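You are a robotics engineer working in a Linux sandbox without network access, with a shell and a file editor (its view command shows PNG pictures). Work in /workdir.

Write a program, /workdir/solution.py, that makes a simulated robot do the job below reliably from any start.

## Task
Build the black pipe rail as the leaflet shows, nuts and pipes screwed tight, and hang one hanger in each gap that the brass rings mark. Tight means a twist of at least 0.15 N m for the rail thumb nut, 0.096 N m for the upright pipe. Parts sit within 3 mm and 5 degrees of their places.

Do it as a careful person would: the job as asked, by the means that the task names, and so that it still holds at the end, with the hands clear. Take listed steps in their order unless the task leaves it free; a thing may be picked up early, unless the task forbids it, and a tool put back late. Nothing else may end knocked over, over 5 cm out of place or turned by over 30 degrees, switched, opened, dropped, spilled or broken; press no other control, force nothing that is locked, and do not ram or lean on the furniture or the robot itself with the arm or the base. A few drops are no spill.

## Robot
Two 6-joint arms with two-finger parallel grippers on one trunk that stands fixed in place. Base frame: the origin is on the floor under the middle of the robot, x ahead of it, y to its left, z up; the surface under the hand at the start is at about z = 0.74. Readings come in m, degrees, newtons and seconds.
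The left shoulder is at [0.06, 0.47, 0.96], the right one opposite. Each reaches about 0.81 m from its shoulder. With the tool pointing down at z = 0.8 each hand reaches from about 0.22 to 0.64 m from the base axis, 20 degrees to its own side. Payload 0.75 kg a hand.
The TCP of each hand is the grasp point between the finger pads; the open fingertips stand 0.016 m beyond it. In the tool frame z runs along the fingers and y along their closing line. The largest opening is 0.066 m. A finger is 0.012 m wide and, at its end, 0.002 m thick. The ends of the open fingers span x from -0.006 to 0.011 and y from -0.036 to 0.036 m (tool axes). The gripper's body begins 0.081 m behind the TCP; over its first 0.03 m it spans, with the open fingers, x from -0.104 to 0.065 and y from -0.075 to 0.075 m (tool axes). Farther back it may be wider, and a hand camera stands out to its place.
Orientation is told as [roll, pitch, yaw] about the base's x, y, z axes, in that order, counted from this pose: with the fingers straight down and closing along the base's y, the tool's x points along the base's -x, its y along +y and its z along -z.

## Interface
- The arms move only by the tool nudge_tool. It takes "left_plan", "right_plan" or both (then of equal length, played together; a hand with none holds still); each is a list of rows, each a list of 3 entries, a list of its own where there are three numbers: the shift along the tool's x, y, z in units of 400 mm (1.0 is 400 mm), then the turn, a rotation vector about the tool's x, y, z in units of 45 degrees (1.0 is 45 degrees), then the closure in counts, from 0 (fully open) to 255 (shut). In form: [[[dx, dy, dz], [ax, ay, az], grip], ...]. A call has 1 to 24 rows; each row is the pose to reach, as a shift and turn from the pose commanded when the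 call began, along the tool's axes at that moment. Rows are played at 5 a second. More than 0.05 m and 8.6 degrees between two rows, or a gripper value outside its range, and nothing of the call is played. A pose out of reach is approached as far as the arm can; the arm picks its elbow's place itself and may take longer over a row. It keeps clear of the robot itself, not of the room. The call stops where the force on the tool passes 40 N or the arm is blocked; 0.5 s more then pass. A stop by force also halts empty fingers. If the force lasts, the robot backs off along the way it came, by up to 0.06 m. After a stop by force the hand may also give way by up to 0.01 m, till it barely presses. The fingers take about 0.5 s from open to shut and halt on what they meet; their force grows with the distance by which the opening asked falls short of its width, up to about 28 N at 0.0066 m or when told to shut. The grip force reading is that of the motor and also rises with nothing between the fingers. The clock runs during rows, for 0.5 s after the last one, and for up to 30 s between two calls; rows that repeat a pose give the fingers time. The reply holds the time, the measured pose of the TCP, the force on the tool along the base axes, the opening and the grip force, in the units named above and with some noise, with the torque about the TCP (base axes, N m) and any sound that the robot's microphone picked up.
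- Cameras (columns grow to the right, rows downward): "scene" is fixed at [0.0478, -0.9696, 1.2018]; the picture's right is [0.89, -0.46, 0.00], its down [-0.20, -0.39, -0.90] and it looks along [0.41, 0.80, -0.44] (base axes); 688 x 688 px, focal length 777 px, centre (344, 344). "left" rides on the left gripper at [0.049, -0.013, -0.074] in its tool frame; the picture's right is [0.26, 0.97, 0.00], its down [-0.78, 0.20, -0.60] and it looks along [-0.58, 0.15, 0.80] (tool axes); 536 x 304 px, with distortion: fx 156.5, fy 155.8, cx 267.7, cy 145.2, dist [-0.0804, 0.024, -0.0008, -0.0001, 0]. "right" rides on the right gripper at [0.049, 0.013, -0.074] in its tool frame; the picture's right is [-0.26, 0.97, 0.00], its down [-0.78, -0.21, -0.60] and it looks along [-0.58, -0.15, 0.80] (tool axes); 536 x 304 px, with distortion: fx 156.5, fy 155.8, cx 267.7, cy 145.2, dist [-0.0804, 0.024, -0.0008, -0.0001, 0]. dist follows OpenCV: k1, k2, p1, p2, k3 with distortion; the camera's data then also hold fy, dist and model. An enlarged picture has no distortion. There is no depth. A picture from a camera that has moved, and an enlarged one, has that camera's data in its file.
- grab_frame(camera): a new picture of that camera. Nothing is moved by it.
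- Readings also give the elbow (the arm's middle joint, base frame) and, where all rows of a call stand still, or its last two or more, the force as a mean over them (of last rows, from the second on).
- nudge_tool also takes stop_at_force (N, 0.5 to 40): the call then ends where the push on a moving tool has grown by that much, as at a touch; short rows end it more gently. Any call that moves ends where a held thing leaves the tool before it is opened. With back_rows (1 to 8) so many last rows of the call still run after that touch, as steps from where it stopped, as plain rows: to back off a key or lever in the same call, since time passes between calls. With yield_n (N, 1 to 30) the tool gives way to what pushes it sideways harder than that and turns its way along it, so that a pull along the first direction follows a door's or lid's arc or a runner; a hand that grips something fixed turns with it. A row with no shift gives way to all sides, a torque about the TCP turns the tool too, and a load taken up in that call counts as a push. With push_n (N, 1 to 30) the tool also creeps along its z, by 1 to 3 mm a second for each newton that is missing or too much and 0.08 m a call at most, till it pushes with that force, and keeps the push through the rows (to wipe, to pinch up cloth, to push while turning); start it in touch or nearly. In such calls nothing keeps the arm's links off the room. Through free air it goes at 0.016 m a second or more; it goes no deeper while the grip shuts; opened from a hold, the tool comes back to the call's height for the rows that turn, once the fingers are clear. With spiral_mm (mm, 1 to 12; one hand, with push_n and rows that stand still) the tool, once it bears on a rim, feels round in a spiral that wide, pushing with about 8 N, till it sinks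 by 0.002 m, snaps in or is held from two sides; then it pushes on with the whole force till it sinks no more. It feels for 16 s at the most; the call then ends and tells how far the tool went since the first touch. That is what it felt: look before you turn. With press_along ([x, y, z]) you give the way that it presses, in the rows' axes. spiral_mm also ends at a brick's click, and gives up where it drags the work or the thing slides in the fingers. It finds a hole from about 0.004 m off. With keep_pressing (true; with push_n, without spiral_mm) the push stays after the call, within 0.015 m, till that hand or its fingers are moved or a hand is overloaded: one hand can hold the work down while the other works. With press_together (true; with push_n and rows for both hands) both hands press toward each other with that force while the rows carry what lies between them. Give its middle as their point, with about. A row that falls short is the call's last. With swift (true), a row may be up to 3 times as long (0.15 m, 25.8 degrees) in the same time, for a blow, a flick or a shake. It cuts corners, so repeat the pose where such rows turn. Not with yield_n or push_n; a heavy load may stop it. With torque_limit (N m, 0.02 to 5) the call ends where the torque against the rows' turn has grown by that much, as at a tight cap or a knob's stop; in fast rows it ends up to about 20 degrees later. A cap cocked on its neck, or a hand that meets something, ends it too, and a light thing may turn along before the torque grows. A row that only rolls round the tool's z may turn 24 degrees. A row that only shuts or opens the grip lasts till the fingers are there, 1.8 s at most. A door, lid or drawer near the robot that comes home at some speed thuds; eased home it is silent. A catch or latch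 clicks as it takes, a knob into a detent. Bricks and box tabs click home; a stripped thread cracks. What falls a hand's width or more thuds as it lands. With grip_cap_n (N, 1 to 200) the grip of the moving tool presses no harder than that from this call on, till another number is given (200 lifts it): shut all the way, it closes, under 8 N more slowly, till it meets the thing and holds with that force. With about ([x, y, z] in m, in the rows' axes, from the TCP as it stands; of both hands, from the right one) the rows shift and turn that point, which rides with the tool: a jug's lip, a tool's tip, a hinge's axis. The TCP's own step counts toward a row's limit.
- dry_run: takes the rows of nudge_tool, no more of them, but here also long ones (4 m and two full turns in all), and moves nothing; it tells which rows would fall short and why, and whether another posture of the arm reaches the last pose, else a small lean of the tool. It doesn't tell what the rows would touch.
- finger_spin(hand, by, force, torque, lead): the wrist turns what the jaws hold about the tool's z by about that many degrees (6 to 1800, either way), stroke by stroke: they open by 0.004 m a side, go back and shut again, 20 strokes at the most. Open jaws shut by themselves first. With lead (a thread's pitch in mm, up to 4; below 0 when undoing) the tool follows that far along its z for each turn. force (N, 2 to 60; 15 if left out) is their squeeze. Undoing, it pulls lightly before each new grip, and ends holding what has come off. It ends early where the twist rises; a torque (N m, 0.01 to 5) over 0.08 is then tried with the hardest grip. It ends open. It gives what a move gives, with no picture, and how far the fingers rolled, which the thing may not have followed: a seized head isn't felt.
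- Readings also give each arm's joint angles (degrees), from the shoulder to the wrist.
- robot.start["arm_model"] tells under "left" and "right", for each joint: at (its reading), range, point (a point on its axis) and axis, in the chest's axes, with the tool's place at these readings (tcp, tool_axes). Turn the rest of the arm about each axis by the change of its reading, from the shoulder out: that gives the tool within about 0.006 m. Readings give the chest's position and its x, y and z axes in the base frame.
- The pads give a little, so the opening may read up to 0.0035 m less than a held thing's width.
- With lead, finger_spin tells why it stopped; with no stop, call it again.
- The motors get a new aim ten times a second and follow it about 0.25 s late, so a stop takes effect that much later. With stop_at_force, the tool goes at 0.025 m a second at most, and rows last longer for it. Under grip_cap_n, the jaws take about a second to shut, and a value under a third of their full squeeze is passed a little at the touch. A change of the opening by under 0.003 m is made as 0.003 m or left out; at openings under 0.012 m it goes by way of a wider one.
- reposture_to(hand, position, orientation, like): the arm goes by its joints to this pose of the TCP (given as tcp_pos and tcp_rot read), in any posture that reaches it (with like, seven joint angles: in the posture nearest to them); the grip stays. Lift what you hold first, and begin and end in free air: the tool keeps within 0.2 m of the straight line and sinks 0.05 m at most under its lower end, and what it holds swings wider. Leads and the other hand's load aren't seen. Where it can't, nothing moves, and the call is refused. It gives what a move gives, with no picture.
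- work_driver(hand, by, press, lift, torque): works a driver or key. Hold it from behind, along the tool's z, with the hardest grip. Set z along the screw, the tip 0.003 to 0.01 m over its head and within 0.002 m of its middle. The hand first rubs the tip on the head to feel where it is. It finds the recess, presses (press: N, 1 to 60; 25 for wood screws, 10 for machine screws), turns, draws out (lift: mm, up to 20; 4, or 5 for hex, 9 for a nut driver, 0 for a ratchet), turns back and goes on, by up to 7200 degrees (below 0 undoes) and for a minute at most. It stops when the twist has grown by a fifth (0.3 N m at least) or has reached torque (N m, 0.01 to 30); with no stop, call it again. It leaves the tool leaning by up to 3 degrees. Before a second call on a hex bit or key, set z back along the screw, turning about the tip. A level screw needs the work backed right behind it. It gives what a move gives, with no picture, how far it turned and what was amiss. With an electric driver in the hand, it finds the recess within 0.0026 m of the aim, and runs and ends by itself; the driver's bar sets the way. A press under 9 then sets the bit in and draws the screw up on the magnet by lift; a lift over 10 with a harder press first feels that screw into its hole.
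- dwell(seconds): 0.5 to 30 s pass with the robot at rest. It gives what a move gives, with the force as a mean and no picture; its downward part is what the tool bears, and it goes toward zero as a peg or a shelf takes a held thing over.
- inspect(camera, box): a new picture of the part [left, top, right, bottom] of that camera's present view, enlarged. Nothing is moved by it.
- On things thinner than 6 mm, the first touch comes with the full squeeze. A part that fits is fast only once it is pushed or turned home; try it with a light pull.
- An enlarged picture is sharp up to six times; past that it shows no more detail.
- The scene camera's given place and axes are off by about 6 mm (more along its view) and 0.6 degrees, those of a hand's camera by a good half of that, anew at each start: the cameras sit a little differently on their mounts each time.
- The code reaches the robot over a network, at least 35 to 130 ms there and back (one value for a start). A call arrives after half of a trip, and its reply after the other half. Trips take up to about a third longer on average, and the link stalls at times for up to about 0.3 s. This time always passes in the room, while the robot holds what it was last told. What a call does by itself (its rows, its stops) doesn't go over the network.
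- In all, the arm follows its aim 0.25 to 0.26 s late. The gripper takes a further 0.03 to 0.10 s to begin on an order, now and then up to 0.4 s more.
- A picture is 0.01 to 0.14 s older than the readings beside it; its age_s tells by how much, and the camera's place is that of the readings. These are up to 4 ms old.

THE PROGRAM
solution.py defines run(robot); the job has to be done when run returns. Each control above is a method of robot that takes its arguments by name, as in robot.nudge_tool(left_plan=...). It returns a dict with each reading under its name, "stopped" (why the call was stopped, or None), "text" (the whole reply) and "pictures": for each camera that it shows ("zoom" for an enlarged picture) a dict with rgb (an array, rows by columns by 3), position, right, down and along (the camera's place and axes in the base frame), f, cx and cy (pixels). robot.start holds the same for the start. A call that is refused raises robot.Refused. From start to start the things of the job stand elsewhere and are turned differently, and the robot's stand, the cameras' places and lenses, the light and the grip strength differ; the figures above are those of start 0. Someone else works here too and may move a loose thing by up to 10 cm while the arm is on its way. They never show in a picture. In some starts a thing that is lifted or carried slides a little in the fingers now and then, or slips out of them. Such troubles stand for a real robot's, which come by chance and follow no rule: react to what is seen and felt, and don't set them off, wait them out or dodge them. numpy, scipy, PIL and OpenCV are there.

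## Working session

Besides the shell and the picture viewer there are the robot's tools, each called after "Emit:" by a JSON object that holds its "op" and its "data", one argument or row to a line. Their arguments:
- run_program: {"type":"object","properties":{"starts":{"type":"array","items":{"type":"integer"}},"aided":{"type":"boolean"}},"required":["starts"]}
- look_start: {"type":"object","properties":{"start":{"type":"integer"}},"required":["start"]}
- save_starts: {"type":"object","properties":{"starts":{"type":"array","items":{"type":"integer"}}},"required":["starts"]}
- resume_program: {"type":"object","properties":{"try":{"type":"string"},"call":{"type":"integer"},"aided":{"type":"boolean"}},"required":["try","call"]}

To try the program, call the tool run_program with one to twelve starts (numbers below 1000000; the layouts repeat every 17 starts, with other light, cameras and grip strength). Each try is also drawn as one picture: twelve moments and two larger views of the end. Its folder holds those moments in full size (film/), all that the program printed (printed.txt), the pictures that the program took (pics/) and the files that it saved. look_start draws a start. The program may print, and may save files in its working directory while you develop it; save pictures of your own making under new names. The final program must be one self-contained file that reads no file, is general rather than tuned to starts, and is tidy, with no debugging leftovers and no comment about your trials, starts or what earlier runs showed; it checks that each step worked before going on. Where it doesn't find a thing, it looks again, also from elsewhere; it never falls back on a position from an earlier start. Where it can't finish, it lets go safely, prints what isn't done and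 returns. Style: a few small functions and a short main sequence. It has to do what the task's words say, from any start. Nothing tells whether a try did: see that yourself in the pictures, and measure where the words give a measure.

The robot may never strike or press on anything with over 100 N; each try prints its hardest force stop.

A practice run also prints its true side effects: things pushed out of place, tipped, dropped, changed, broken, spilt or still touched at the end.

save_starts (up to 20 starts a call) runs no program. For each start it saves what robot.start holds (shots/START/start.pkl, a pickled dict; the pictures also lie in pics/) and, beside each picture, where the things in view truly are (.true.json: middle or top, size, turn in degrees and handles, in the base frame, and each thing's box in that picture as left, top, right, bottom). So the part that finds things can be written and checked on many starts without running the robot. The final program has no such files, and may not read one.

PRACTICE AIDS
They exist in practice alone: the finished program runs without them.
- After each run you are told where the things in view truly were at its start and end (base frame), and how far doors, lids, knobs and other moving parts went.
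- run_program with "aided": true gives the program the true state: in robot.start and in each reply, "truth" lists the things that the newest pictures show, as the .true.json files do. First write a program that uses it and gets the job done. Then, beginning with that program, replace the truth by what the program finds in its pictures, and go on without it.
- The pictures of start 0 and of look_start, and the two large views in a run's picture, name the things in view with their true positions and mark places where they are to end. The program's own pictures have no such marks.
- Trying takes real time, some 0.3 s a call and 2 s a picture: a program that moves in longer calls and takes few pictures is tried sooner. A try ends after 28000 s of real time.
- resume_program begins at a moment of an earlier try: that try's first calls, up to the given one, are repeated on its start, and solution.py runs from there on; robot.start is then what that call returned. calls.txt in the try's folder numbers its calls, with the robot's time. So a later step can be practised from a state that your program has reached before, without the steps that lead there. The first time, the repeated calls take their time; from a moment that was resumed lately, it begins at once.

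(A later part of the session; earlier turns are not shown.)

```bash
cd /workdir; wc -l dev/*.py | tail -60; cat solution.py; cat dev/geo.py dev/parts.py
```

```text
    11 dev/cal2.py
    23 dev/cal3.py
    31 dev/cal4.py
    16 dev/d1.py
    33 dev/d2.py
    17 dev/data.py
    39 dev/dbg.py
    75 dev/drag.py
    52 dev/exp.py
    13 dev/find.py
    10 dev/fs.py
   256 dev/geo.py
    12 dev/j1.py
     7 dev/j2.py
    12 dev/j3.py
    32 dev/kin.py
    29 dev/lay.py
    50 dev/parts.py
     5 dev/r1.py
    29 dev/rec.py
   248 dev/see.py
   212 dev/see_old.py
     7 dev/showlog.py
    16 dev/t1.py
    22 dev/t10.py
    30 dev/t11.py
    10 dev/t12.py
    13 dev/t13.py
     7 dev/t14.py
    16 dev/t15.py
    26 dev/t16.py
     6 dev/t17.py
    10 dev/t18.py
     6 dev/t19.py
    13 dev/t2.py
    28 dev/t20.py
    13 dev/t21.py
    16 dev/t22.py
    16 dev/t23.py
     7 dev/t24.py
    13 dev/t3.py
    21 dev/t4.py
    15 dev/t5.py
    23 dev/t6.py
    12 dev/t7.py
    13 dev/t8.py
     9 dev/t9.py
   300 dev/task.py
    12 dev/v1.py
    13 dev/v2.py
    12 dev/v3.py
    21 dev/v4.py
     7 dev/v5.py
    14 dev/v6.py
    32 dev/v7.py
    18 dev/v8.py
     5 dev/v9.py
    12 dev/views.py
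    57 dev/vis0.py
  2366 total
import sys; sys.path.insert(0,'/workdir/dev')
from exp import wrap, say
from rec import keep, restore
from task import *
@wrap
def run(robot):
    job=restore(robot,'023_start119','nut1'); a=job.right; a.note(robot.start)
    place=pose(POST,STUD,SEAT+5*MM); T=job.base@place
    def yaw():
        r=robot.inspect(camera='scene',box=[0,0,688,688]); return [t['yaw'] for t in r.get('truth',[]) if 'nut' in t['name'] and t['centre'][0]>.45]
    def M(): return a.reply['right_moment'][2]
    for h,x in ((15,0),(15,-3),(4,0),(4,-3),(15,0)):
        a.grip(.036); Y=yaw_of(job.base)+90+24
        a.move(pose(*T[:3,3],yaw=Y+8)@pinch(40,0,0)); free=[]
        for k in range(4): a.roll(2); free.append(M())
        T,s=sight(a,NUT,T,8,spread=(1,1,2,.5,.5,.1))
        G=pose(*T[:3,3],yaw=Y)@pinch(h,0,x)
        a.arrive(above(G,max(15-h,0)))
        if h<15: lower(a,15-h)
        print('grip',h,x,a.miss(G).round(1),a.grip(0),a.reply['right_finger_force'],'free',free,yaw()); p=a.tool; out=[]
        for k in range(8):
            a.roll(6); w=inv(p)@a.tool; out.append('%.2f(%.1f,%.1f)'%(M(),w[0,3]*1e3,w[1,3]*1e3))
            if norm(w[:2,3])>.004: break
        print(' '.join(out),yaw()); print([robot.dwell(seconds=1)['right_moment'][2] for _ in range(3)])
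        a.grip(.036); a.move(above(a.tool,30))
import cv2
import numpy as np
from numpy.linalg import inv, norm
from scipy.spatial import ConvexHull
from scipy.spatial.transform import Rotation

MM = 0.001
DEG = np.pi / 180


# ---------------------------------------------------------------- poses

def pose(x=0.0, y=0.0, z=0.0, roll=0.0, pitch=0.0, yaw=0.0):
    """A 4 x 4 pose from metres and degrees about the fixed x, y and z axes."""
    T = np.eye(4)
    T[:3, :3] = Rotation.from_euler("xyz", [roll, pitch, yaw], degrees=True).as_matrix()
    T[:3, 3] = x, y, z
    return T


def from_vector(v):
    """A pose from a shift and a rotation vector."""
    T = np.eye(4)
    T[:3, :3] = cv2.Rodrigues(np.array(v[3:], float))[0]
    T[:3, 3] = v[:3]
    return T


def to_vector(T):
    return np.r_[T[:3, 3], Rotation.from_matrix(T[:3, :3]).as_rotvec()]


def apply(T, points):
    return np.asarray(points) @ T[:3, :3].T + T[:3, 3]


def unit(v):
    return v / (norm(v, axis=-1, keepdims=True) + 1e-12)


def yaw_of(T):
    return np.arctan2(T[1, 0], T[0, 0]) / DEG


def level(T):
    return pose(*T[:3, 3], yaw=yaw_of(T))


def above(T, mm):
    return pose(z=mm * MM) @ T


DOWN = pose(pitch=180)


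# ---------------------------------------------------------------- shapes

class Shape:
    """Edges, rods whose outline depends on the eye, and convex solids that hide things.

    An edge is a point, its tangent and, for one that shows only against the background, the normal of its side face."""

    def __init__(self, edges=(), rods=(), solids=()):
        self.edges = np.reshape(edges, (-1, 3, 3))
        self.rods = list(rods)
        self.solids = list(solids)

    def __add__(self, other):
        return Shape(np.r_[self.edges, other.edges], self.rods + other.rods, self.solids + other.solids)

    def at(self, T):
        edges = self.edges @ T[:3, :3].T + np.outer([1, 0, 0], T[:3, 3])
        return Shape(edges, [(apply(T, axis), r) for axis, r in self.rods], [planes @ inv(T) for planes in self.solids])

    def outline(self, eye):
        """All edge points and tangents for an eye, hidden ones included."""
        edges = [self.edges[((eye - self.edges[:, 0]) * self.edges[:, 2]).sum(1) <= 0, :2]]
        for axis, r in self.rods:
            along = unit(axis[-1] - axis[0])
            out = eye - axis[0] - (eye - axis[0]) @ along * along
            c = min(r / norm(out), 1.0)
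            for side in (1, -1):
                rim = r * (c * unit(out) + side * np.sqrt(1 - c * c) * np.cross(along, unit(out)))
                edges.append(np.stack([axis + rim, np.broadcast_to(along, axis.shape)], 1))
        edges = np.concatenate(edges)
        return edges[:, 0], edges[:, 1]

    def points(self):
        """Points all over the shape."""
        return self.outline(np.array([1.0, 1.0, 9.0]))[0]

    def distance(self, points):
        """How near the nearest of the points comes to the solids."""
        return min((points @ planes[:, :3].T + planes[:, 3]).max(1).min() for planes in self.solids)

    def hides(self, points, eye):
        """Which of the points lie behind one of the solids."""
        hidden = np.zeros(len(points), bool)
        rays = unit(eye - points)
        for planes in self.solids:
            depth = points @ planes[:, :3].T + planes[:, 3] + 0.1 * MM
            slope = rays @ planes[:, :3].T + 1e-12
            enter = np.where(slope < 0, -depth / slope, 0).max(1)
            leave = np.where(slope > 0, -depth / slope, np.inf).min(1)
            hidden |= np.minimum(leave, norm(eye - points, axis=1)) > np.maximum(enter, 0)
        return hidden


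def solid(corners):
    return Shape(solids=[np.unique(ConvexHull(np.array(corners) * MM).equations.round(9), axis=0)])


def line(*corners, step=3, brink=False):
    """Straight edges through the corners; like all shapes, given in mm."""
    edges = []
    for a, b in zip(np.array(corners[:-1], float), np.array(corners[1:], float)):
        n = max(round(norm(b - a) / step), 1)
        edges += [(MM * (a + (b - a) * (k + 0.5) / n), unit(b - a), np.cross(b - a, [0, 0, brink])) for k in range(n)]
    return Shape(edges)


def circle(r, z, x=0, y=0, n=48):
    a = np.arange(n) * 2 * np.pi / n
    c, s = np.cos(a), np.sin(a)
    return Shape(np.stack([MM * np.c_[x + r * c, y + r * s, z + 0 * c], np.c_[-s, c, 0 * c], np.zeros((n, 3))], 1))


def rod(r, z0, z1, x=0, y=0, n=10):
    """An upright cylinder without its rims."""
    axis = MM * np.c_[np.full(n, x), np.full(n, y), z0 + (z1 - z0) * (np.arange(n) + 0.5) / n]
    return Shape(rods=[(axis, r * MM)]) + solid([p for z in (z0, z1) for p in circle(r, z, x, y, 24).edges[:, 0] / MM])


def plank(length, width, thickness, step):
    """A board with its top at z = 0 and the edges of that top."""
    top = [(length / 2 * i, width / 2 * j, 0) for i, j in ((1, 1), (-1, 1), (-1, -1), (1, -1), (1, 1))]
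    return line(*top, step=step, brink=True) + solid(top + [(x, y, -thickness) for x, y, _ in top])


def join(shapes):
    return sum(shapes, Shape())


# ---------------------------------------------------------------- pictures

class Picture:
    """An undistorted picture, the camera's pose, and what stands in its way (in the camera's frame)."""

    def __init__(self, shot, camera, screen=Shape()):
        self.rgb, self.camera, self.screen = shot["rgb"], camera, screen
        self.f, self.centre = shot["f"], np.array([shot["cx"], shot["cy"]]) - 0.5
        r, g, b = cv2.split(cv2.GaussianBlur(self.rgb.astype(np.float32), (0, 0), 0.8))
        grey = 0.3 * r + 0.59 * g + 0.11 * b
        colour = cv2.merge([grey, 1.5 * (r - g), 0.75 * ((r + g) / 2 - b)])
        scale = 8 * (cv2.dilate(grey, np.ones((9, 9))) + 30)[..., None]
        gx, gy = cv2.Sobel(colour, -1, 1, 0) / scale, cv2.Sobel(colour, -1, 0, 1) / scale
        self.tensor = cv2.merge([(gx * gx).sum(2), (gx * gy).sum(2), (gy * gy).sum(2)])

    def pixels(self, points):
        local = (points - self.camera[:3, 3]) @ self.camera[:3, :3]
        return self.centre + self.f * local[..., :2] / np.maximum(local[..., 2:], 1e-4)

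    def normals(self, points, tangents):
        t = unit(self.pixels(points + 0.1 * MM * tangents) - self.pixels(points))
        return np.stack([t[..., 1], -t[..., 0]], -1)

    def shows(self, points):
        uv = self.pixels(points)
        seen = ((uv > 2) & (uv < np.array(self.rgb.shape[1::-1]) - 3)).all(1)
        seen[seen] = ~self.screen.hides(apply(inv(self.camera), points[seen]), np.zeros(3))
        return seen

    def edges(self, shape, T):
        """The shape's edge points and tangents, in its own frame, that show with the shape at T."""
        eye = apply(inv(T), self.camera[:3, 3])
        points, tangents = shape.outline(eye)
        seen = self.shows(apply(T, points))
        seen[seen] = ~shape.hides(points[seen], eye)
        return points[seen], tangents[seen]

    def contrast(self, uv, n):
        """How strong an edge with the normal n is at the pixels uv."""
        xx, xy, yy = np.moveaxis(cv2.remap(self.tensor, uv.astype(np.float32), None, cv2.INTER_LINEAR), -1, 0)
        across = xx * n[..., 0] ** 2 + 2 * xy * n[..., 0] * n[..., 1] + yy * n[..., 1] ** 2
        return np.sqrt(np.maximum(across - 3 * (xx + yy - across), 0))

    def nearest_edges(self, uv, n, reach):
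        """The offset along n of the best edge near each pixel, and its weight."""
        d = np.arange(-reach - 1, reach + 1.1, 0.5)
        s = self.contrast(uv[:, None] + d[:, None] * n[:, None], n[:, None])
        before, here, after = s[:, :-2], s[:, 1:-1], s[:, 2:]
        weight = ((here > before) & (here >= after)) * edge_worth(here)
        best = np.arange(len(uv)), (weight * np.exp(-(d[1:-1] / reach) ** 2)).argmax(1)
        bend = np.minimum(before[best] - 2 * here[best] + after[best], -1e-9)
        return d[1:-1][best[1]] + np.clip(0.25 * (before[best] - after[best]) / bend, -0.5, 0.5), weight[best]


def edge_worth(contrast):
    return contrast ** 2 / (contrast ** 2 + 0.03 ** 2)


def match(picture, shape, T, reach):
    """Pairs the shape's edge points with edges of the picture: points, pixels, normals and weights."""
    points, tangents = picture.edges(shape, T)
    if not len(points):
        return points, np.zeros((0, 2)), np.zeros((0, 2)), np.zeros(0)
    uv, n = picture.pixels(apply(T, points)), picture.normals(apply(T, points), tangents @ T[:3, :3].T)
    offset, weight = picture.nearest_edges(uv, n, reach)
    return points, uv + offset[:, None] * n, n, weight


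def adjust(misses, weights, x, spread, reach):
    """Robust least squares of the pixel misses(x), with x held near zero by its spread. Gives x and its covariance."""
    for _ in range(3):
        r = misses(x)
        J = np.array([(misses(x + 1e-3 * step) - r) / 1e-3 for step in np.diag(spread)]).T
        w = 0.5 * weights / (1 + (3 * r / reach) ** 2) ** 2
        information = J.T @ (J * w[:, None]) + np.eye(len(x))
        x = x - spread * np.linalg.solve(information, J.T @ (w * r) + x / spread)
    return x, inv(information) * np.outer(spread, spread)


def refine(pictures, shape, guess, spread, reaches=(6, 4, 3, 2, 2)):
    """The pose near the guess at which the shape's edges lie on those of the pictures, and the share that do."""
    x, spread = np.zeros(6), np.array(spread) * np.repeat([MM, DEG], 3)
    for reach in reaches:
        pairs = [match(picture, shape, guess @ from_vector(x), reach) for picture in pictures]
        weights = np.concatenate([pair[3] for pair in pairs])

        def misses(x):
            T = guess @ from_vector(x)
            return np.concatenate([((picture.pixels(apply(T, points)) - uv) * n).sum(1)
                                   for picture, (points, uv, n, _) in zip(pictures, pairs)])
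        x, _ = adjust(misses, weights, x, spread, reach)
    return guess @ from_vector(x), (weights * (abs(misses(x)) < 1.2)).sum() / max(len(weights), 20)


def scores(picture, shape, T, shifts):
    """How well the shape fits the picture at T plus each of the shifts."""
    points, tangents = picture.edges(shape, T)
    if len(points) < 10:
        return np.zeros(len(shifts))
    points, tangents = apply(T, points), tangents @ T[:3, :3].T
    n = picture.normals(points, tangents)
    return np.concatenate([edge_worth(picture.contrast(picture.pixels(points + some[:, None]), n)).sum(1)
                           for some in np.array_split(shifts, len(shifts) // 4000 + 1)])


def search(pictures, shape, guess, span, turns=(0,), step=None):
    """The best pose on a grid of shifts within span (mm along the guess's axes) and of turns about its z."""
    step = step or max(1.5 * norm(p.camera[:3, 3] - guess[:3, 3]) / p.f / MM for p in pictures)
    grid = np.meshgrid(*[np.arange(-(s // step), s // step + 1) * step * MM for s in span])
    shifts = np.stack(grid, -1).reshape(-1, 3) @ guess[:3, :3].T
    table = np.array([sum(scores(p, shape, guess @ pose(yaw=turn), shifts) for p in pictures) for turn in turns])
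    turn, shift = np.unravel_index(table.argmax(), table.shape)
    return pose(*shifts[shift]) @ guess @ pose(yaw=turns[turn])
from geo import *

# ---------------------------------------------------------------- the parts, each with its origin under its middle

TABLE = 0.74
TRAY = 0.744
BOARD = 0.021
SEAT = 0.0012
POST = 0.125
STUD = 0.028


def finger(side, gap):
    """One finger in the tool frame: the edges near its tip and its bulk."""
    def out(points):
        return [(x, side * (y + gap / 2 / MM), z) for x, y, z in points]
    blade = [(9.2, -0.3, 17), (-2.3, -0.3, 17), (9.2, 3, 17), (-2.3, 3, 17), (20, 4, -36), (20, 26, -36),
             (-29, 6, -58), (-29, 34, -58)]
    root = [(x, y, z) for x, z in ((20, -36), (29, -48), (29, -58), (24, -80), (-29, -80), (-29, -58)) for y in (6, 35)]
    edges = line(*out([(8.2, 0, 16), (-1.6, 0, 16), (-14.3, 3.4, -20)]), step=2) + line(*out([(8.2, 2.3, 16), (15.6, 17.5, -20)]))
    return edges, solid(out(blade)) + solid(out(root))


def fingers(gap):
    return finger(1, gap)[1] + finger(-1, gap)[1]


def stud(x, y):
    return rod(3, 0, 20, x, y, n=8) + circle(2, 22.2, x, y, n=12)


PLANK = plank(339.4, 139.4, 20, step=6)
BASE = PLANK + join(stud(x, y) for x in (-125, 125) for y in (-28, 28))
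FLANGE = (circle(38, 0) + circle(38, 5) + rod(38, 0, 5, n=2) + rod(13.9, 5, 17, n=4) + circle(13.9, 17, n=32)
          + circle(10.15, 17, n=32) + circle(3.55, 5, 0, 28, n=20) + circle(3.55, 5, 0, -28, n=20))
NUT = circle(11.6, 21) + circle(3.3, 21, n=24) + rod(11.6, 10, 21, n=5) + circle(11.6, 10, n=32) + rod(7.9, 0, 10, n=4)
COLLAR = circle(12.85, 20) + circle(9.2, 20) + rod(12.85, 0, 20) + circle(12.85, 0, n=32)
PIPE = rod(8.4, 1.5, 148, n=30) + circle(6.9, 150, n=32) + circle(8.4, 1.5, n=20)
BRACE = (plank(295.7, 44, 10, step=5) + circle(9.6, 0, 125) + circle(9.6, 0, -125)).at(pose(z=10 * MM))
PALM = solid([(x, y, z) for x in (-104, 65) for y in (-75, 75) for z in (-81, -300)])
CAMERA = solid([(x, y, z) for x in (25, 75) for y in (-38, 38) for z in (-62, -100)])


def band(r, z0, z1, x=0):
    return rod(r, z0, z1, x, n=(z1 - z0 + 1) // 2) + circle(r, z0, x, n=24) + circle(r, z1, x, n=24)


RINGS = join(band(10.3, z - 1, z + 1) for z in range(-64, 65, 32))
TUBE = rod(8.4, -98, 98, n=50) + RINGS + join(band(13, z, z + 6) for z in (-104, 98)) + rod(11.4, -117, -104) + rod(11.4, 104, 117)
RAIL = TUBE.at(pose(z=28 * MM, pitch=90)) + band(13.8, 0, 14, 125) + band(13.8, 0, 14, -125)
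```

```bash
cd /workdir; cat dev/arm.py dev/see.py
```

```text
from parts import *

# ---------------------------------------------------------------- an arm

OPEN = 0.066
JOINTS = [0, 1, 3, 4, 5, 6]
PLAY = np.array([0.2, 0.72, 0.3, 0.13, 0.17, 0.28])    # degrees that a joint's aim leads it by, for its friction
SAG = np.array([0, 0.19, 0.16, 0, 0, 0])               # degrees a joint gives for each N m of the arm's weight
ERROR_SPREAD = np.r_[[3, 1, 1, 4, 3, 4], [4 * MM] * 3, [0.35 * DEG] * 3]


class Trouble(Exception):
    """A step did not work."""


def camera_pose(shot):
    T = pose(*shot["position"])
    T[:3, :3] = Rotation.from_matrix(np.array([shot["right"], shot["down"], shot["along"]]).T).as_matrix()
    return T


class Arm:
    """An arm with its camera. Poses are true ones: the joints' and the camera mount's errors are taken out."""

    def __init__(self, robot, side):
        self.robot, self.side = robot, side
        model, chest = robot.start["arm_model"][side], np.array(robot.start["chest position"])
        self.axes = unit(np.array(model["axis"])[JOINTS])
        self.pivots = np.array(model["point"])[JOINTS] + chest
        self.limits = np.array(model["range"])[JOINTS]
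        self.rest = np.array(model["at"])[JOINTS]
        self.rest_tool = pose(*(model["tcp"] + chest))
        self.rest_tool[:3, :3] = Rotation.from_matrix(np.array(model["tool_axes"]).T).as_matrix()
        self.lens = robot.start["pictures"][side]
        self.mount = inv(self.rest_tool) @ camera_pose(self.lens)
        self.mount[:3, 3] = 0.0486, np.copysign(0.0129, self.mount[1, 3]), -0.074
        self.lens_offset = self.lens["position"] - (self.rest_tool @ self.mount)[:3, 3]
        self.errors = np.zeros(12)
        self.angles, self.slack, self.closure, self.still = self.rest.copy(), np.zeros(6), 0, True
        self.note(robot.start)

    # kinematics

    def chain(self, angles):
        """The tool's pose, and the joints' axes and pivots."""
        T, axes, pivots = np.eye(4), [], []
        for axis, pivot, turn in zip(self.axes, self.pivots, (angles - self.rest) * DEG):
            axes.append(T[:3, :3] @ axis)
            pivots.append(apply(T, pivot))
            joint = from_vector(np.r_[0, 0, 0, axis * turn])
            joint[:3, 3] = pivot - joint[:3, :3] @ pivot
            T = T @ joint
        return T @ self.rest_tool, np.array(axes), np.array(pivots)

    def solve(self, goal, angles):
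        """The joint angles near the given ones that bring the tool to the goal, or None."""
        for _ in range(40):
            T, axes, pivots = self.chain(angles)
            miss = np.r_[goal[:3, 3] - T[:3, 3], to_vector(goal @ inv(T))[3:]]
            if abs(miss).max() < 1e-6:
                return angles
            step = np.linalg.lstsq(np.c_[np.cross(axes, T[:3, 3] - pivots), axes].T, miss, rcond=None)[0] / DEG
            angles = (angles + step * min(1, 25 / abs(step).max()) + 180) % 360 - 180
            angles[2] = max(angles[2], 5)
        return None

    def angles_for(self, goal, near=None):
        """The readings at which the tool truly is at the goal, or None."""
        if near is None:
            near = np.array([self.heading(goal[:3, 3]) * self.axes[0, 2], 30, 80, 0, 60, 0])
            near[5] = yaw_of(inv(self.chain(near)[0]) @ goal) * np.sign(self.axes[5] @ self.rest_tool[:3, 2])
        angles = self.solve(goal, near + self.errors[:6])
        if angles is not None and (abs(angles - self.errors[:6] - self.limits.mean(1)) < np.ptp(self.limits, axis=1) / 2 - 2).all():
            return angles - self.errors[:6]
        return None

    def sag(self, angles):
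        T, axes, pivots = self.chain(angles)
        weights = [((pivots[1] + pivots[2]) / 2, 7.8), ((pivots[2] + pivots[4]) / 2, 8.8), (apply(T, [0, 0, -0.12]), 7.8)]
        moments = [sum(np.cross(p - pivots[j], [0, 0, -w]) @ axes[j] for p, w in weights[j - 1:]) for j in (1, 2)]
        return SAG * np.r_[0, moments, 0, 0, 0]

    @property
    def tool(self):
        return self.chain(self.angles + self.errors[:6])[0]

    def camera(self, angles, errors):
        return self.chain(angles + errors[:6])[0] @ from_vector(errors[6:]) @ self.mount

    # readings

    def note(self, reply):
        self.reply, self.gap = reply, reply[self.side + "_finger_gap"]
        self.force, self.twist = np.array(reply[self.side + "_force"]), reply[self.side + "_moment"][2]
        read = pose(*reply[self.side + "_tcp_pos"], *reply[self.side + "_tcp_rot"]) @ DOWN
        self.note_pose(read, np.array(reply[self.side + "_joint angles"])[JOINTS])

    def note_pose(self, read, rough):
        fine = self.solve(read, rough)
        angles = rough if fine is None or abs(fine - rough).max() > 1 else fine
        self.slack = np.clip(self.slack - (angles - self.angles), -PLAY, PLAY)
        self.angles = angles

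    def look(self, points=None, margin=10 * MM, load=Shape()):
        """A picture of these points and a margin round them, or of the whole view; load is what the hand holds."""
        if not self.still:
            self.note(self.robot.dwell(seconds=0.5))
            self.still = True
        box = [0, 0, *self.lens["rgb"].shape[1::-1]]
        if points is not None:
            local = apply(inv(self.camera(self.angles, self.errors)), np.reshape(points, (-1, 3)))
            local[:, 2] = np.maximum(local[:, 2], 0.4 * norm(local, axis=1))
            uv = cv2.projectPoints(local, np.zeros(3), np.zeros(3), np.diag([1.0, 1, 1]), np.array(self.lens["dist"]))[0]
            uv = uv[:, 0] * self.lens["f"] + [self.lens["cx"], self.lens["cy"]]
            half = np.maximum(np.ptp(uv, axis=0) / 2 + margin * self.lens["f"] / local[:, 2].min(), 26)
            half = np.minimum(half, np.array(box[2:]) / 2)
            middle = np.clip((uv.min(0) + uv.max(0)) / 2, half, box[2:] - half)
            box = [int(v) for v in np.r_[middle - half, middle + half]]
        shot = self.robot.inspect(camera=self.side, box=box)["pictures"]["zoom"]
        self.note_pose(pose(*-self.lens_offset) @ camera_pose(shot) @ inv(self.mount), self.angles)
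        screen = (fingers(self.gap) + load).at(inv(from_vector(self.errors[6:]) @ self.mount))
        picture = Picture(shot, self.camera(self.angles, self.errors), screen)
        picture.angles = self.angles
        return picture

    # motion

    def play(self, aims, **options):
        """Sends rows: the joints' aims, without the sag."""
        start = self.angles + self.slack
        origin = inv(self.chain(start - self.sag(start))[0])
        steps = [to_vector(origin @ self.chain(aim - self.sag(aim))[0]) for aim in aims]
        rows = [[list(step[:3] / 0.4), list(step[3:] / DEG / 45), self.closure] for step in steps]
        reply = self.robot.nudge_tool(**{self.side + "_plan": rows}, **options)
        self.slack, self.still = aims[-1] - self.angles, False
        self.note(reply)
        return reply["stopped"]

    def follow(self, path, **options):
        """Moves through the joint angles of the path; each joint's aim leads it by its play."""
        for first in range(0, len(path), 24):
            aims, here, slack = [], self.angles, self.slack
            for angles in path[first:first + 24]:
                slack = np.clip(slack + 2 * PLAY * (angles - here) / 0.15, -PLAY, PLAY)
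                aims.append(angles + slack)
                here = angles
            stopped = self.play(aims, **options)
            if stopped:
                return stopped
        return None

    def path_to(self, goal, step=30 * MM):
        """Joint angles along the straight line to the goal."""
        start, end, path = self.tool[:3, 3], self.angles_for(goal), []
        if end is None:
            raise Trouble(f"the {self.side} hand does not reach {goal[:3, 3].round(3)}")
        turns = [self.chain(self.angles + (end - self.angles) * k / 8)[0] for k in range(9)]
        turn = 8 * max(norm(to_vector(inv(a) @ b)[3:]) for a, b in zip(turns, turns[1:])) / DEG
        n = int(max(norm(goal[:3, 3] - start) / step, turn / min(6.5, step / MM / 2))) + 1
        for share in np.arange(1, n + 1) / n:
            rough = self.angles + (end - self.angles) * share
            T = self.chain(rough + self.errors[:6])[0]
            T[:3, 3] = start + (goal[:3, 3] - start) * share
            angles = self.angles_for(T, rough)
            path.append(rough if angles is None else angles)
        return path

    def move(self, goal, step=30 * MM, **options):
        return self.follow(self.path_to(goal, step), **options)

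    def drawn_in(self, T):
        """The pose, moved toward the shoulder as far as is needed to reach it."""
        wrist = apply(T, [0, 0, -0.2]) - self.pivots[1]
        over = max(norm(wrist[:2]) - np.sqrt(0.595 ** 2 - wrist[2] ** 2), 0)
        return pose(*-over * unit(wrist[:2])) @ T

    def travel(self, goal, height):
        """Goes up to that height, across, and down to the goal."""
        for T in (self.tool, goal):
            if T[2, 3] < height - 5 * MM:
                self.move(self.drawn_in(pose(z=height - T[2, 3]) @ T))
        self.move(goal)

    def heading(self, point):
        return np.arctan2(*(point[:2] - self.pivots[0, :2])[::-1]) / DEG

    def miss(self, goal):
        """How far the tool is off the goal: across and up in mm, and turned in degrees."""
        shift = (goal[:3, 3] - self.tool[:3, 3]) / MM
        return np.array([norm(shift[:2]), abs(shift[2]), norm(to_vector(inv(self.tool) @ goal)[3:]) / DEG])

    def arrive(self, goal, within=(0.7, 1.0, 0.8), back=(0, 0, 1)):
        """Comes to the goal from behind, briskly and with every joint moving, again and again until it is that near."""
        end = self.angles_for(goal)
        away = self.angles_for(pose(*18 * MM * np.array(back)) @ goal, end) - end
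        away += np.copysign(0.9, away)
        self.move(self.chain(end + away + self.errors[:6])[0])
        aim = end - np.copysign(PLAY, away)
        for k in range(12):
            self.play([aim + away] * 3 + [aim + away / 2, aim])
            if (self.miss(goal) < within).all():
                return
            aim = self.angles + self.slack + (end - self.angles) * max(1 / (k + 1), 0.4)

    def step(self, shift, rows=1, **options):
        """Goes on by a short way, with no allowance for play."""
        change = self.angles_for(pose(*shift) @ self.tool, self.angles) - self.angles
        return self.play([self.angles + self.slack + change * (k + 1) / rows for k in range(rows)], **options)

    def roll(self, turn, pace=22, **options):
        """Turns the last joint alone."""
        n = int(abs(turn) / pace) + 1
        return self.play([self.angles + self.slack + np.r_[0, 0, 0, 0, 0, turn * (k + 1) / n] for k in range(n)], **options)

    def grip(self, gap, **options):
        """Opens or shuts the fingers to this gap."""
        self.closure = int(np.clip(255 * (1 - gap / 0.0648), 0, 255))
        self.play([self.angles + self.slack] * 2, **options)
        return self.gap
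from collections import namedtuple
from arm import *

# ---------------------------------------------------------------- finding things

SEED=[0]
def SEEN(arm,*a): getattr(arm.robot,'seen',lambda *a:0)(*a)
CELL = 2 * MM
AREA = np.stack(np.meshgrid(np.arange(0.16, 0.70, CELL), np.arange(-0.70, 0.50, CELL), indexing="ij"), -1)


def top_view(picture, z):
    """What the picture shows on the level z of the work area, as multiples of the table's colour; NaN where unseen."""
    points = np.dstack([AREA, np.full(AREA.shape[:2], z)])
    colours = cv2.remap(picture.rgb, picture.pixels(points).astype(np.float32), None, cv2.INTER_LINEAR) + 4.0
    seen = picture.shows(points.reshape(-1, 3)).reshape(AREA.shape[:2])
    green = (colours[..., 1] - colours[..., 0])[seen]
    table = np.median(colours[seen][green >= np.percentile(green, 85)], axis=0)
    return np.where(seen[..., None], colours / table, np.nan)


def warmth(colours):
    return (colours[..., 0] - colours[..., 2]) / (colours[..., 0] + colours[..., 2])


def oak(colours):
    return np.clip((warmth(colours) - 0.21) / 0.05, -1, 1)


def brass(colours):
    return np.maximum(warmth(colours) - 0.25, 0) / 0.15


def black(colours):
    return np.clip((0.6 - colours.max(-1)) / 0.15, -1, 1)


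def bare(colours):
    return (colours[..., 0] < 1.07 * colours[..., 1]) & (colours[..., 1] > 0.45)


Look = namedtuple("Look", "shape cue floor heights size yaws turns")
ANY_WAY = range(-90, 90, 5)
LOOKS = {"base": Look(PLANK, oak, TABLE + BOARD, [0], (0.34, 0.14), ANY_WAY, [0]),
         "brace": Look(BRACE, oak, TRAY + 0.014, [0.01], (0.296, 0.044), ANY_WAY, [-2, 0, 2]),
         "flange": Look(FLANGE, black, TRAY, [0.005], (0.066, 0.066), [0], ANY_WAY),
         "pipe": Look(PIPE, black, TRAY, [0.035, 0.09, 0.145], (0.014, 0.014), [0], [0]),
         "collar": Look(COLLAR, brass, TRAY, [0.013], (0.02, 0.02), [0], [0]),
         "nut": Look(NUT, brass, TRAY, [0.013], (0.02, 0.02), [0], [0])}


def beyond_box(points, length, width):
    return np.maximum(abs(points[..., 0]) - length / 2, abs(points[..., 1]) - width / 2)


def cells_in(T):
    """The cells of the work area in the frame T."""
    return (AREA - T[:2, 3]) @ T[:2, :2]


def box_sums(values, length, width, yaw):
    """For each cell, the sum of the values under a box round it, in square metres."""
    n = int(np.hypot(length, width) / 2 / CELL)
    near = np.dstack(np.mgrid[-n:n + 1, -n:n + 1]) * CELL @ pose(yaw=yaw)[:2, :2]
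    box = np.clip(0.5 - beyond_box(near, length, width) / CELL, 0, 1)
    return cv2.filter2D(values, -1, box * length * width / box.sum(), borderType=cv2.BORDER_REPLICATE)


def standout(values, length, width, yaw, rim=0.024):
    """For each cell, by how much the values under a box exceed those round the box."""
    inner, outer = (box_sums(values, length + more, width + more, yaw) for more in (0, rim))
    return inner / (length * width) - (outer - inner) / (rim * (length + width + rim))


def spots(picture, look, where=True):
    """Yields the rough poses at which a part's colour stands out, the surest first."""
    levels = [np.nan_to_num(look.cue(top_view(picture, look.floor + height))) for height in look.heights]
    table = np.array([np.min([standout(level, *look.size, yaw) for level in levels], axis=0) for yaw in look.yaws]) * where
    while table.max() > 0.6:
        k, i, j = np.unravel_index(table.argmax(), table.shape)
        T = pose(*AREA[i, j], look.floor, yaw=look.yaws[k])
        yield T
        table[:, beyond_box(cells_in(T), *look.size) < look.size[1] / 2] = 0


def spot_base(picture):
    """The base as one picture shows it, or None."""
    for T in spots(picture, LOOKS["base"]):
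        T, share = refine([picture], PLANK, T, (15, 15, 15, 3, 3, 3), (12, 8, 6, 4, 3, 2))
        if share > 0.75:
            return T
    return None


def bare_table(pictures):
    return np.any([bare(top_view(picture, TABLE + 3 * MM)) for picture in pictures], axis=0)


def tabletop(pictures):
    """The cells within the table's outline."""
    green = cv2.morphologyEx(bare_table(pictures).astype(np.uint8), cv2.MORPH_OPEN, np.ones((7, 7)))
    return cv2.fillConvexPoly(green, cv2.convexHull(cv2.findNonZero(green)), 1) > 0


def clutter(pictures, base):
    """1 for each cell where no picture shows the bare table or the base."""
    free = bare_table(pictures) | (beyond_box(cells_in(base), 0.352, 0.152) < 0)
    edge = np.argmax(free[:, abs(AREA[0, :, 1] + 0.15) < 0.15].mean(1) > 0.5)
    free[:edge + 2] = AREA[:edge + 2, :, 0] > max(AREA[edge, 0, 0] - 0.04, 0.2)
    return cv2.morphologyEx(1.0 - free, cv2.MORPH_OPEN, np.ones((5, 5)))


def hand_pose(x, y, z, yaw=0.0, tilt=0.0, roll=0.0):
    """The fingers point down, tilted away from the camera's side; at yaw 0 they close along y."""
    return pose(x, y, z, roll, -tilt, yaw) @ DOWN


def views_over(arm, base, count, aside=0.0, lean=25):
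    """Poses within reach, turned in all sorts of ways, with the camera above the base or that far toward the shoulder."""
    random, views = np.random.default_rng(SEED[0]), []
    for _ in range(4000):
        leaning = len(views) * 2.4 + random.normal() * 10 * aside
        T = hand_pose(0, 0, 0, random.uniform(-180, 180), lean * np.cos(leaning) - 10, 1.1 * lean * np.sin(leaning))
        eye = apply(base, [random.uniform(-0.12, 0.12), 0, random.uniform(0.25, 0.31)])
        eye[:2] += random.uniform(0.5, 1) * aside * unit(arm.pivots[0, :2] - eye[:2])
        T[:3, 3] = eye - (T @ arm.mount)[:3, 3]
        ends = apply(inv(T @ arm.mount) @ base, [(0.15, 0, 0), (-0.15, 0, 0)])
        in_view = (abs(ends[:, 0]) < 1.2 * ends[:, 2]) & (abs(ends[:, 1] / ends[:, 2] + 0.45) < 0.4)
        angles = arm.angles_for(T) if in_view.any() and T[0, 3] < 0.54 and T[2, 3] > 0.94 else None
        if angles is not None and angles[2] > 25 and abs(angles[3]) < 60:
            views.append((angles[5], T))
        if len(views) == count:
            break
    return [T for _, T in sorted(views, key=lambda view: view[0])]


def sight_base(arm):
    """Close pictures of the base's ends, each with the base's pose as the camera has it."""
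    T = spot_base(arm.look())
    if T is None:
        return []
    ends = [apply(T, [(x * end, y, 0) for x in (0.07, 0.17) for y in (-0.07, 0.07)]) for end in (1, -1)]
    pictures = [arm.look(end) for end in ends]
    T, share = refine(pictures, BASE, T, (8, 8, 8, 3, 3, 2), (10, 6, 4, 3, 2))
    return [(picture, inv(picture.camera) @ T) for picture in pictures if share > 0.6]


def sight_fingers(arm):
    """A picture of the open fingers, their edges, and the tool's pose as the camera has it."""
    tips = join(finger(side, arm.gap)[0] for side in (1, -1))
    picture = arm.look(apply(arm.tool, [(0, 0.04, 0.02), (0, -0.04, 0.02), (0, 0, -0.02)]))
    picture.screen = Shape()
    T, share = refine([picture], tips, search([picture], tips, arm.tool, (12, 12, 12), step=0.8), (2, 2, 2, 0.3, 0.3, 0.3))
    arm.errors[6:9] += to_vector(inv(T) @ arm.tool)[:3]
    return picture, tips, inv(picture.camera) @ T


def fit_errors(arm, tips, sightings, base):
    """Sets the arm's errors so that all pictures agree. Gives the base's pose."""
    pictures = [tips[0]] + [picture for picture, _ in sightings]
    shapes = [tips[1]] + [BASE] * len(sightings)
    poses = [tips[0].camera @ tips[2]] + [picture.camera @ T for picture, T in sightings]
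    poses[1:] = [T @ pose(yaw=180 * (T[:2, 0] @ base[:2, 0] < 0)) for T in poses[1:]]

    def place(x):
        for picture in pictures:
            picture.camera = arm.camera(picture.angles, x[:12])
        return [arm.chain(tips[0].angles + x[:6])[0]] + [base @ pose(*x[12:15], yaw=x[15])] * len(sightings)

    x = np.zeros(16)
    for reaches in ((300, 30, 8), (6,), (4,), (3,)):
        pairs = [match(*triple, reaches[-1]) for triple in zip(pictures, shapes, poses)]
        weights = np.concatenate([pair[3] for pair in pairs])

        def misses(x):
            return np.concatenate([((picture.pixels(apply(T, points)) - uv) * n).sum(1)
                                   for picture, T, (points, uv, n, _) in zip(pictures, place(x), pairs)])
        for reach in reaches:
            x, cov = adjust(misses, weights, x, np.r_[ERROR_SPREAD, 0.03, 0.03, 1 * MM, 3], reach)
        poses = place(x)
    arm.errors = x[:12]
    e=x[:12].copy(); e[6:]*=np.repeat([1e3,1/DEG],3); print('cal',len(sightings),np.percentile(abs(misses(x))[weights>.5],[50,75,90]).round(2),e.round(2))
    return poses[1]


def calibrate(arm, base):
    """Looks at the base from many sides to learn the arm's errors. Gives the base's pose."""
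    sightings, tips = [], None
    for view in views_over(arm, base, 8):
        arm.move(view)
        tips = tips or sight_fingers(arm)
        sightings += sight_base(arm)
    if len(sightings) < 10:
        raise Trouble("the base is not seen well")
    return fit_errors(arm, tips, sightings, pose(*base[:2, 3], TABLE + BOARD, yaw=yaw_of(base)))


SURVEY = [(0.36, -0.08, 15), (0.36, -0.28, 15), (0.52, -0.24, -30), (0.44, -0.48, -30), (0.36, -0.40, 15),
          (0.24, -0.52, 105), (0.36, -0.52, 105), (0.48, -0.52, 105), (0.40, -0.12, 105)]


def fit(picture, shape, guess, span, turns=(0,), spread=(5, 5, 5, 3, 3, 4), pivot=None):
    """The shape's pose within span mm of the guess and the share of its edges found. Span, turns and spread go by the pivot's axes."""
    inner = np.eye(4) if pivot is None else inv(pivot) @ guess
    T = search([picture], shape.at(inner), guess @ inv(inner), (span, span, 0), turns)
    T, share = refine([picture], shape.at(inner), T, spread, (10, 6, 4, 3, 2, 2))
    return T @ inner, share


def sight(arm, shape, guess, span=12, points=None, load=Shape(), **options):
    """Takes a close picture of the shape, or of these points of it, and fits it there."""
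    picture = arm.look(apply(guess, shape.points() if points is None else points), (span + 3) * MM, load)
    T, share = fit(picture, shape, guess, span, **options)
    SEEN(arm,picture,shape,T,share)
    return T, share


def survey(arm, base):
    """Looks at all that the arm can reach. Gives the pictures and the loose parts, each as its name and pose."""
    pictures, things = [], []
    posts = np.minimum(*[norm(cells_in(base) - (x, 0), axis=-1) for x in (POST, -POST)])
    for x, y, yaw in SURVEY:
        arm.travel(hand_pose(x, y, 1.02, yaw, -15), 1.02)
        pictures.append(arm.look())
        near = (norm(AREA - pictures[-1].camera[:2, 3], axis=-1) < 0.25) & (AREA[..., 0] > 0.2) & (AREA[..., 1] < 0) & (posts > 0.046)
        for name, look in list(LOOKS.items())[1:]:
            for guess in spots(pictures[-1], look, near):
                aboard = beyond_box(apply(inv(base), guess[:3, 3]), 0.34, 0.14) < 0
                known = any(norm(T[:2, 3] - guess[:2, 3]) < 0.018 for _, T in things)
                if known or aboard and look.cue is not brass:
                    continue
                guess[2, 3] = base[2, 3] if aboard else guess[2, 3]
                T, share = sight(arm, look.shape, guess, turns=look.turns)
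                if share > 0.62 and abs(T[2, 3] - guess[2, 3]) < (0.005 if name == "pipe" else 0.012):
                    things.append((name, T))
    print('survey',' '.join('%s(%d,%d)'%(n[0],*T[:2,3]*1e3) for n,T in sorted(things,key=lambda t:t[0])))
    return pictures, things


def find_base(arm, guess):
    """Looks for the base from above, first where it was. Of its two like poses, gives the one nearer to the guess."""
    for x, y, yaw in [(*guess[:2, 3], (yaw_of(guess) + 145) % 180 - 40), (0.38, -0.14, 0), (0.42, -0.16, 105), (0.4, -0.3, 105)]:
        arm.travel(arm.drawn_in(hand_pose(x, y, 1.02, yaw, -5)), 1.02)
        T = spot_base(arm.look())
        if T is not None:
            T = pose(*T[:2, 3], guess[2, 3], yaw=yaw_of(T) + 180 * (T[:2, 0] @ guess[:2, 0] < 0))
            return level(refine([arm.look(apply(T, PLANK.points()))], BASE, T, (8, 8, 0.5, 0.05, 0.05, 3), (12, 8, 6, 4, 3, 2))[0])
    raise Trouble("the base is not to be seen")
```

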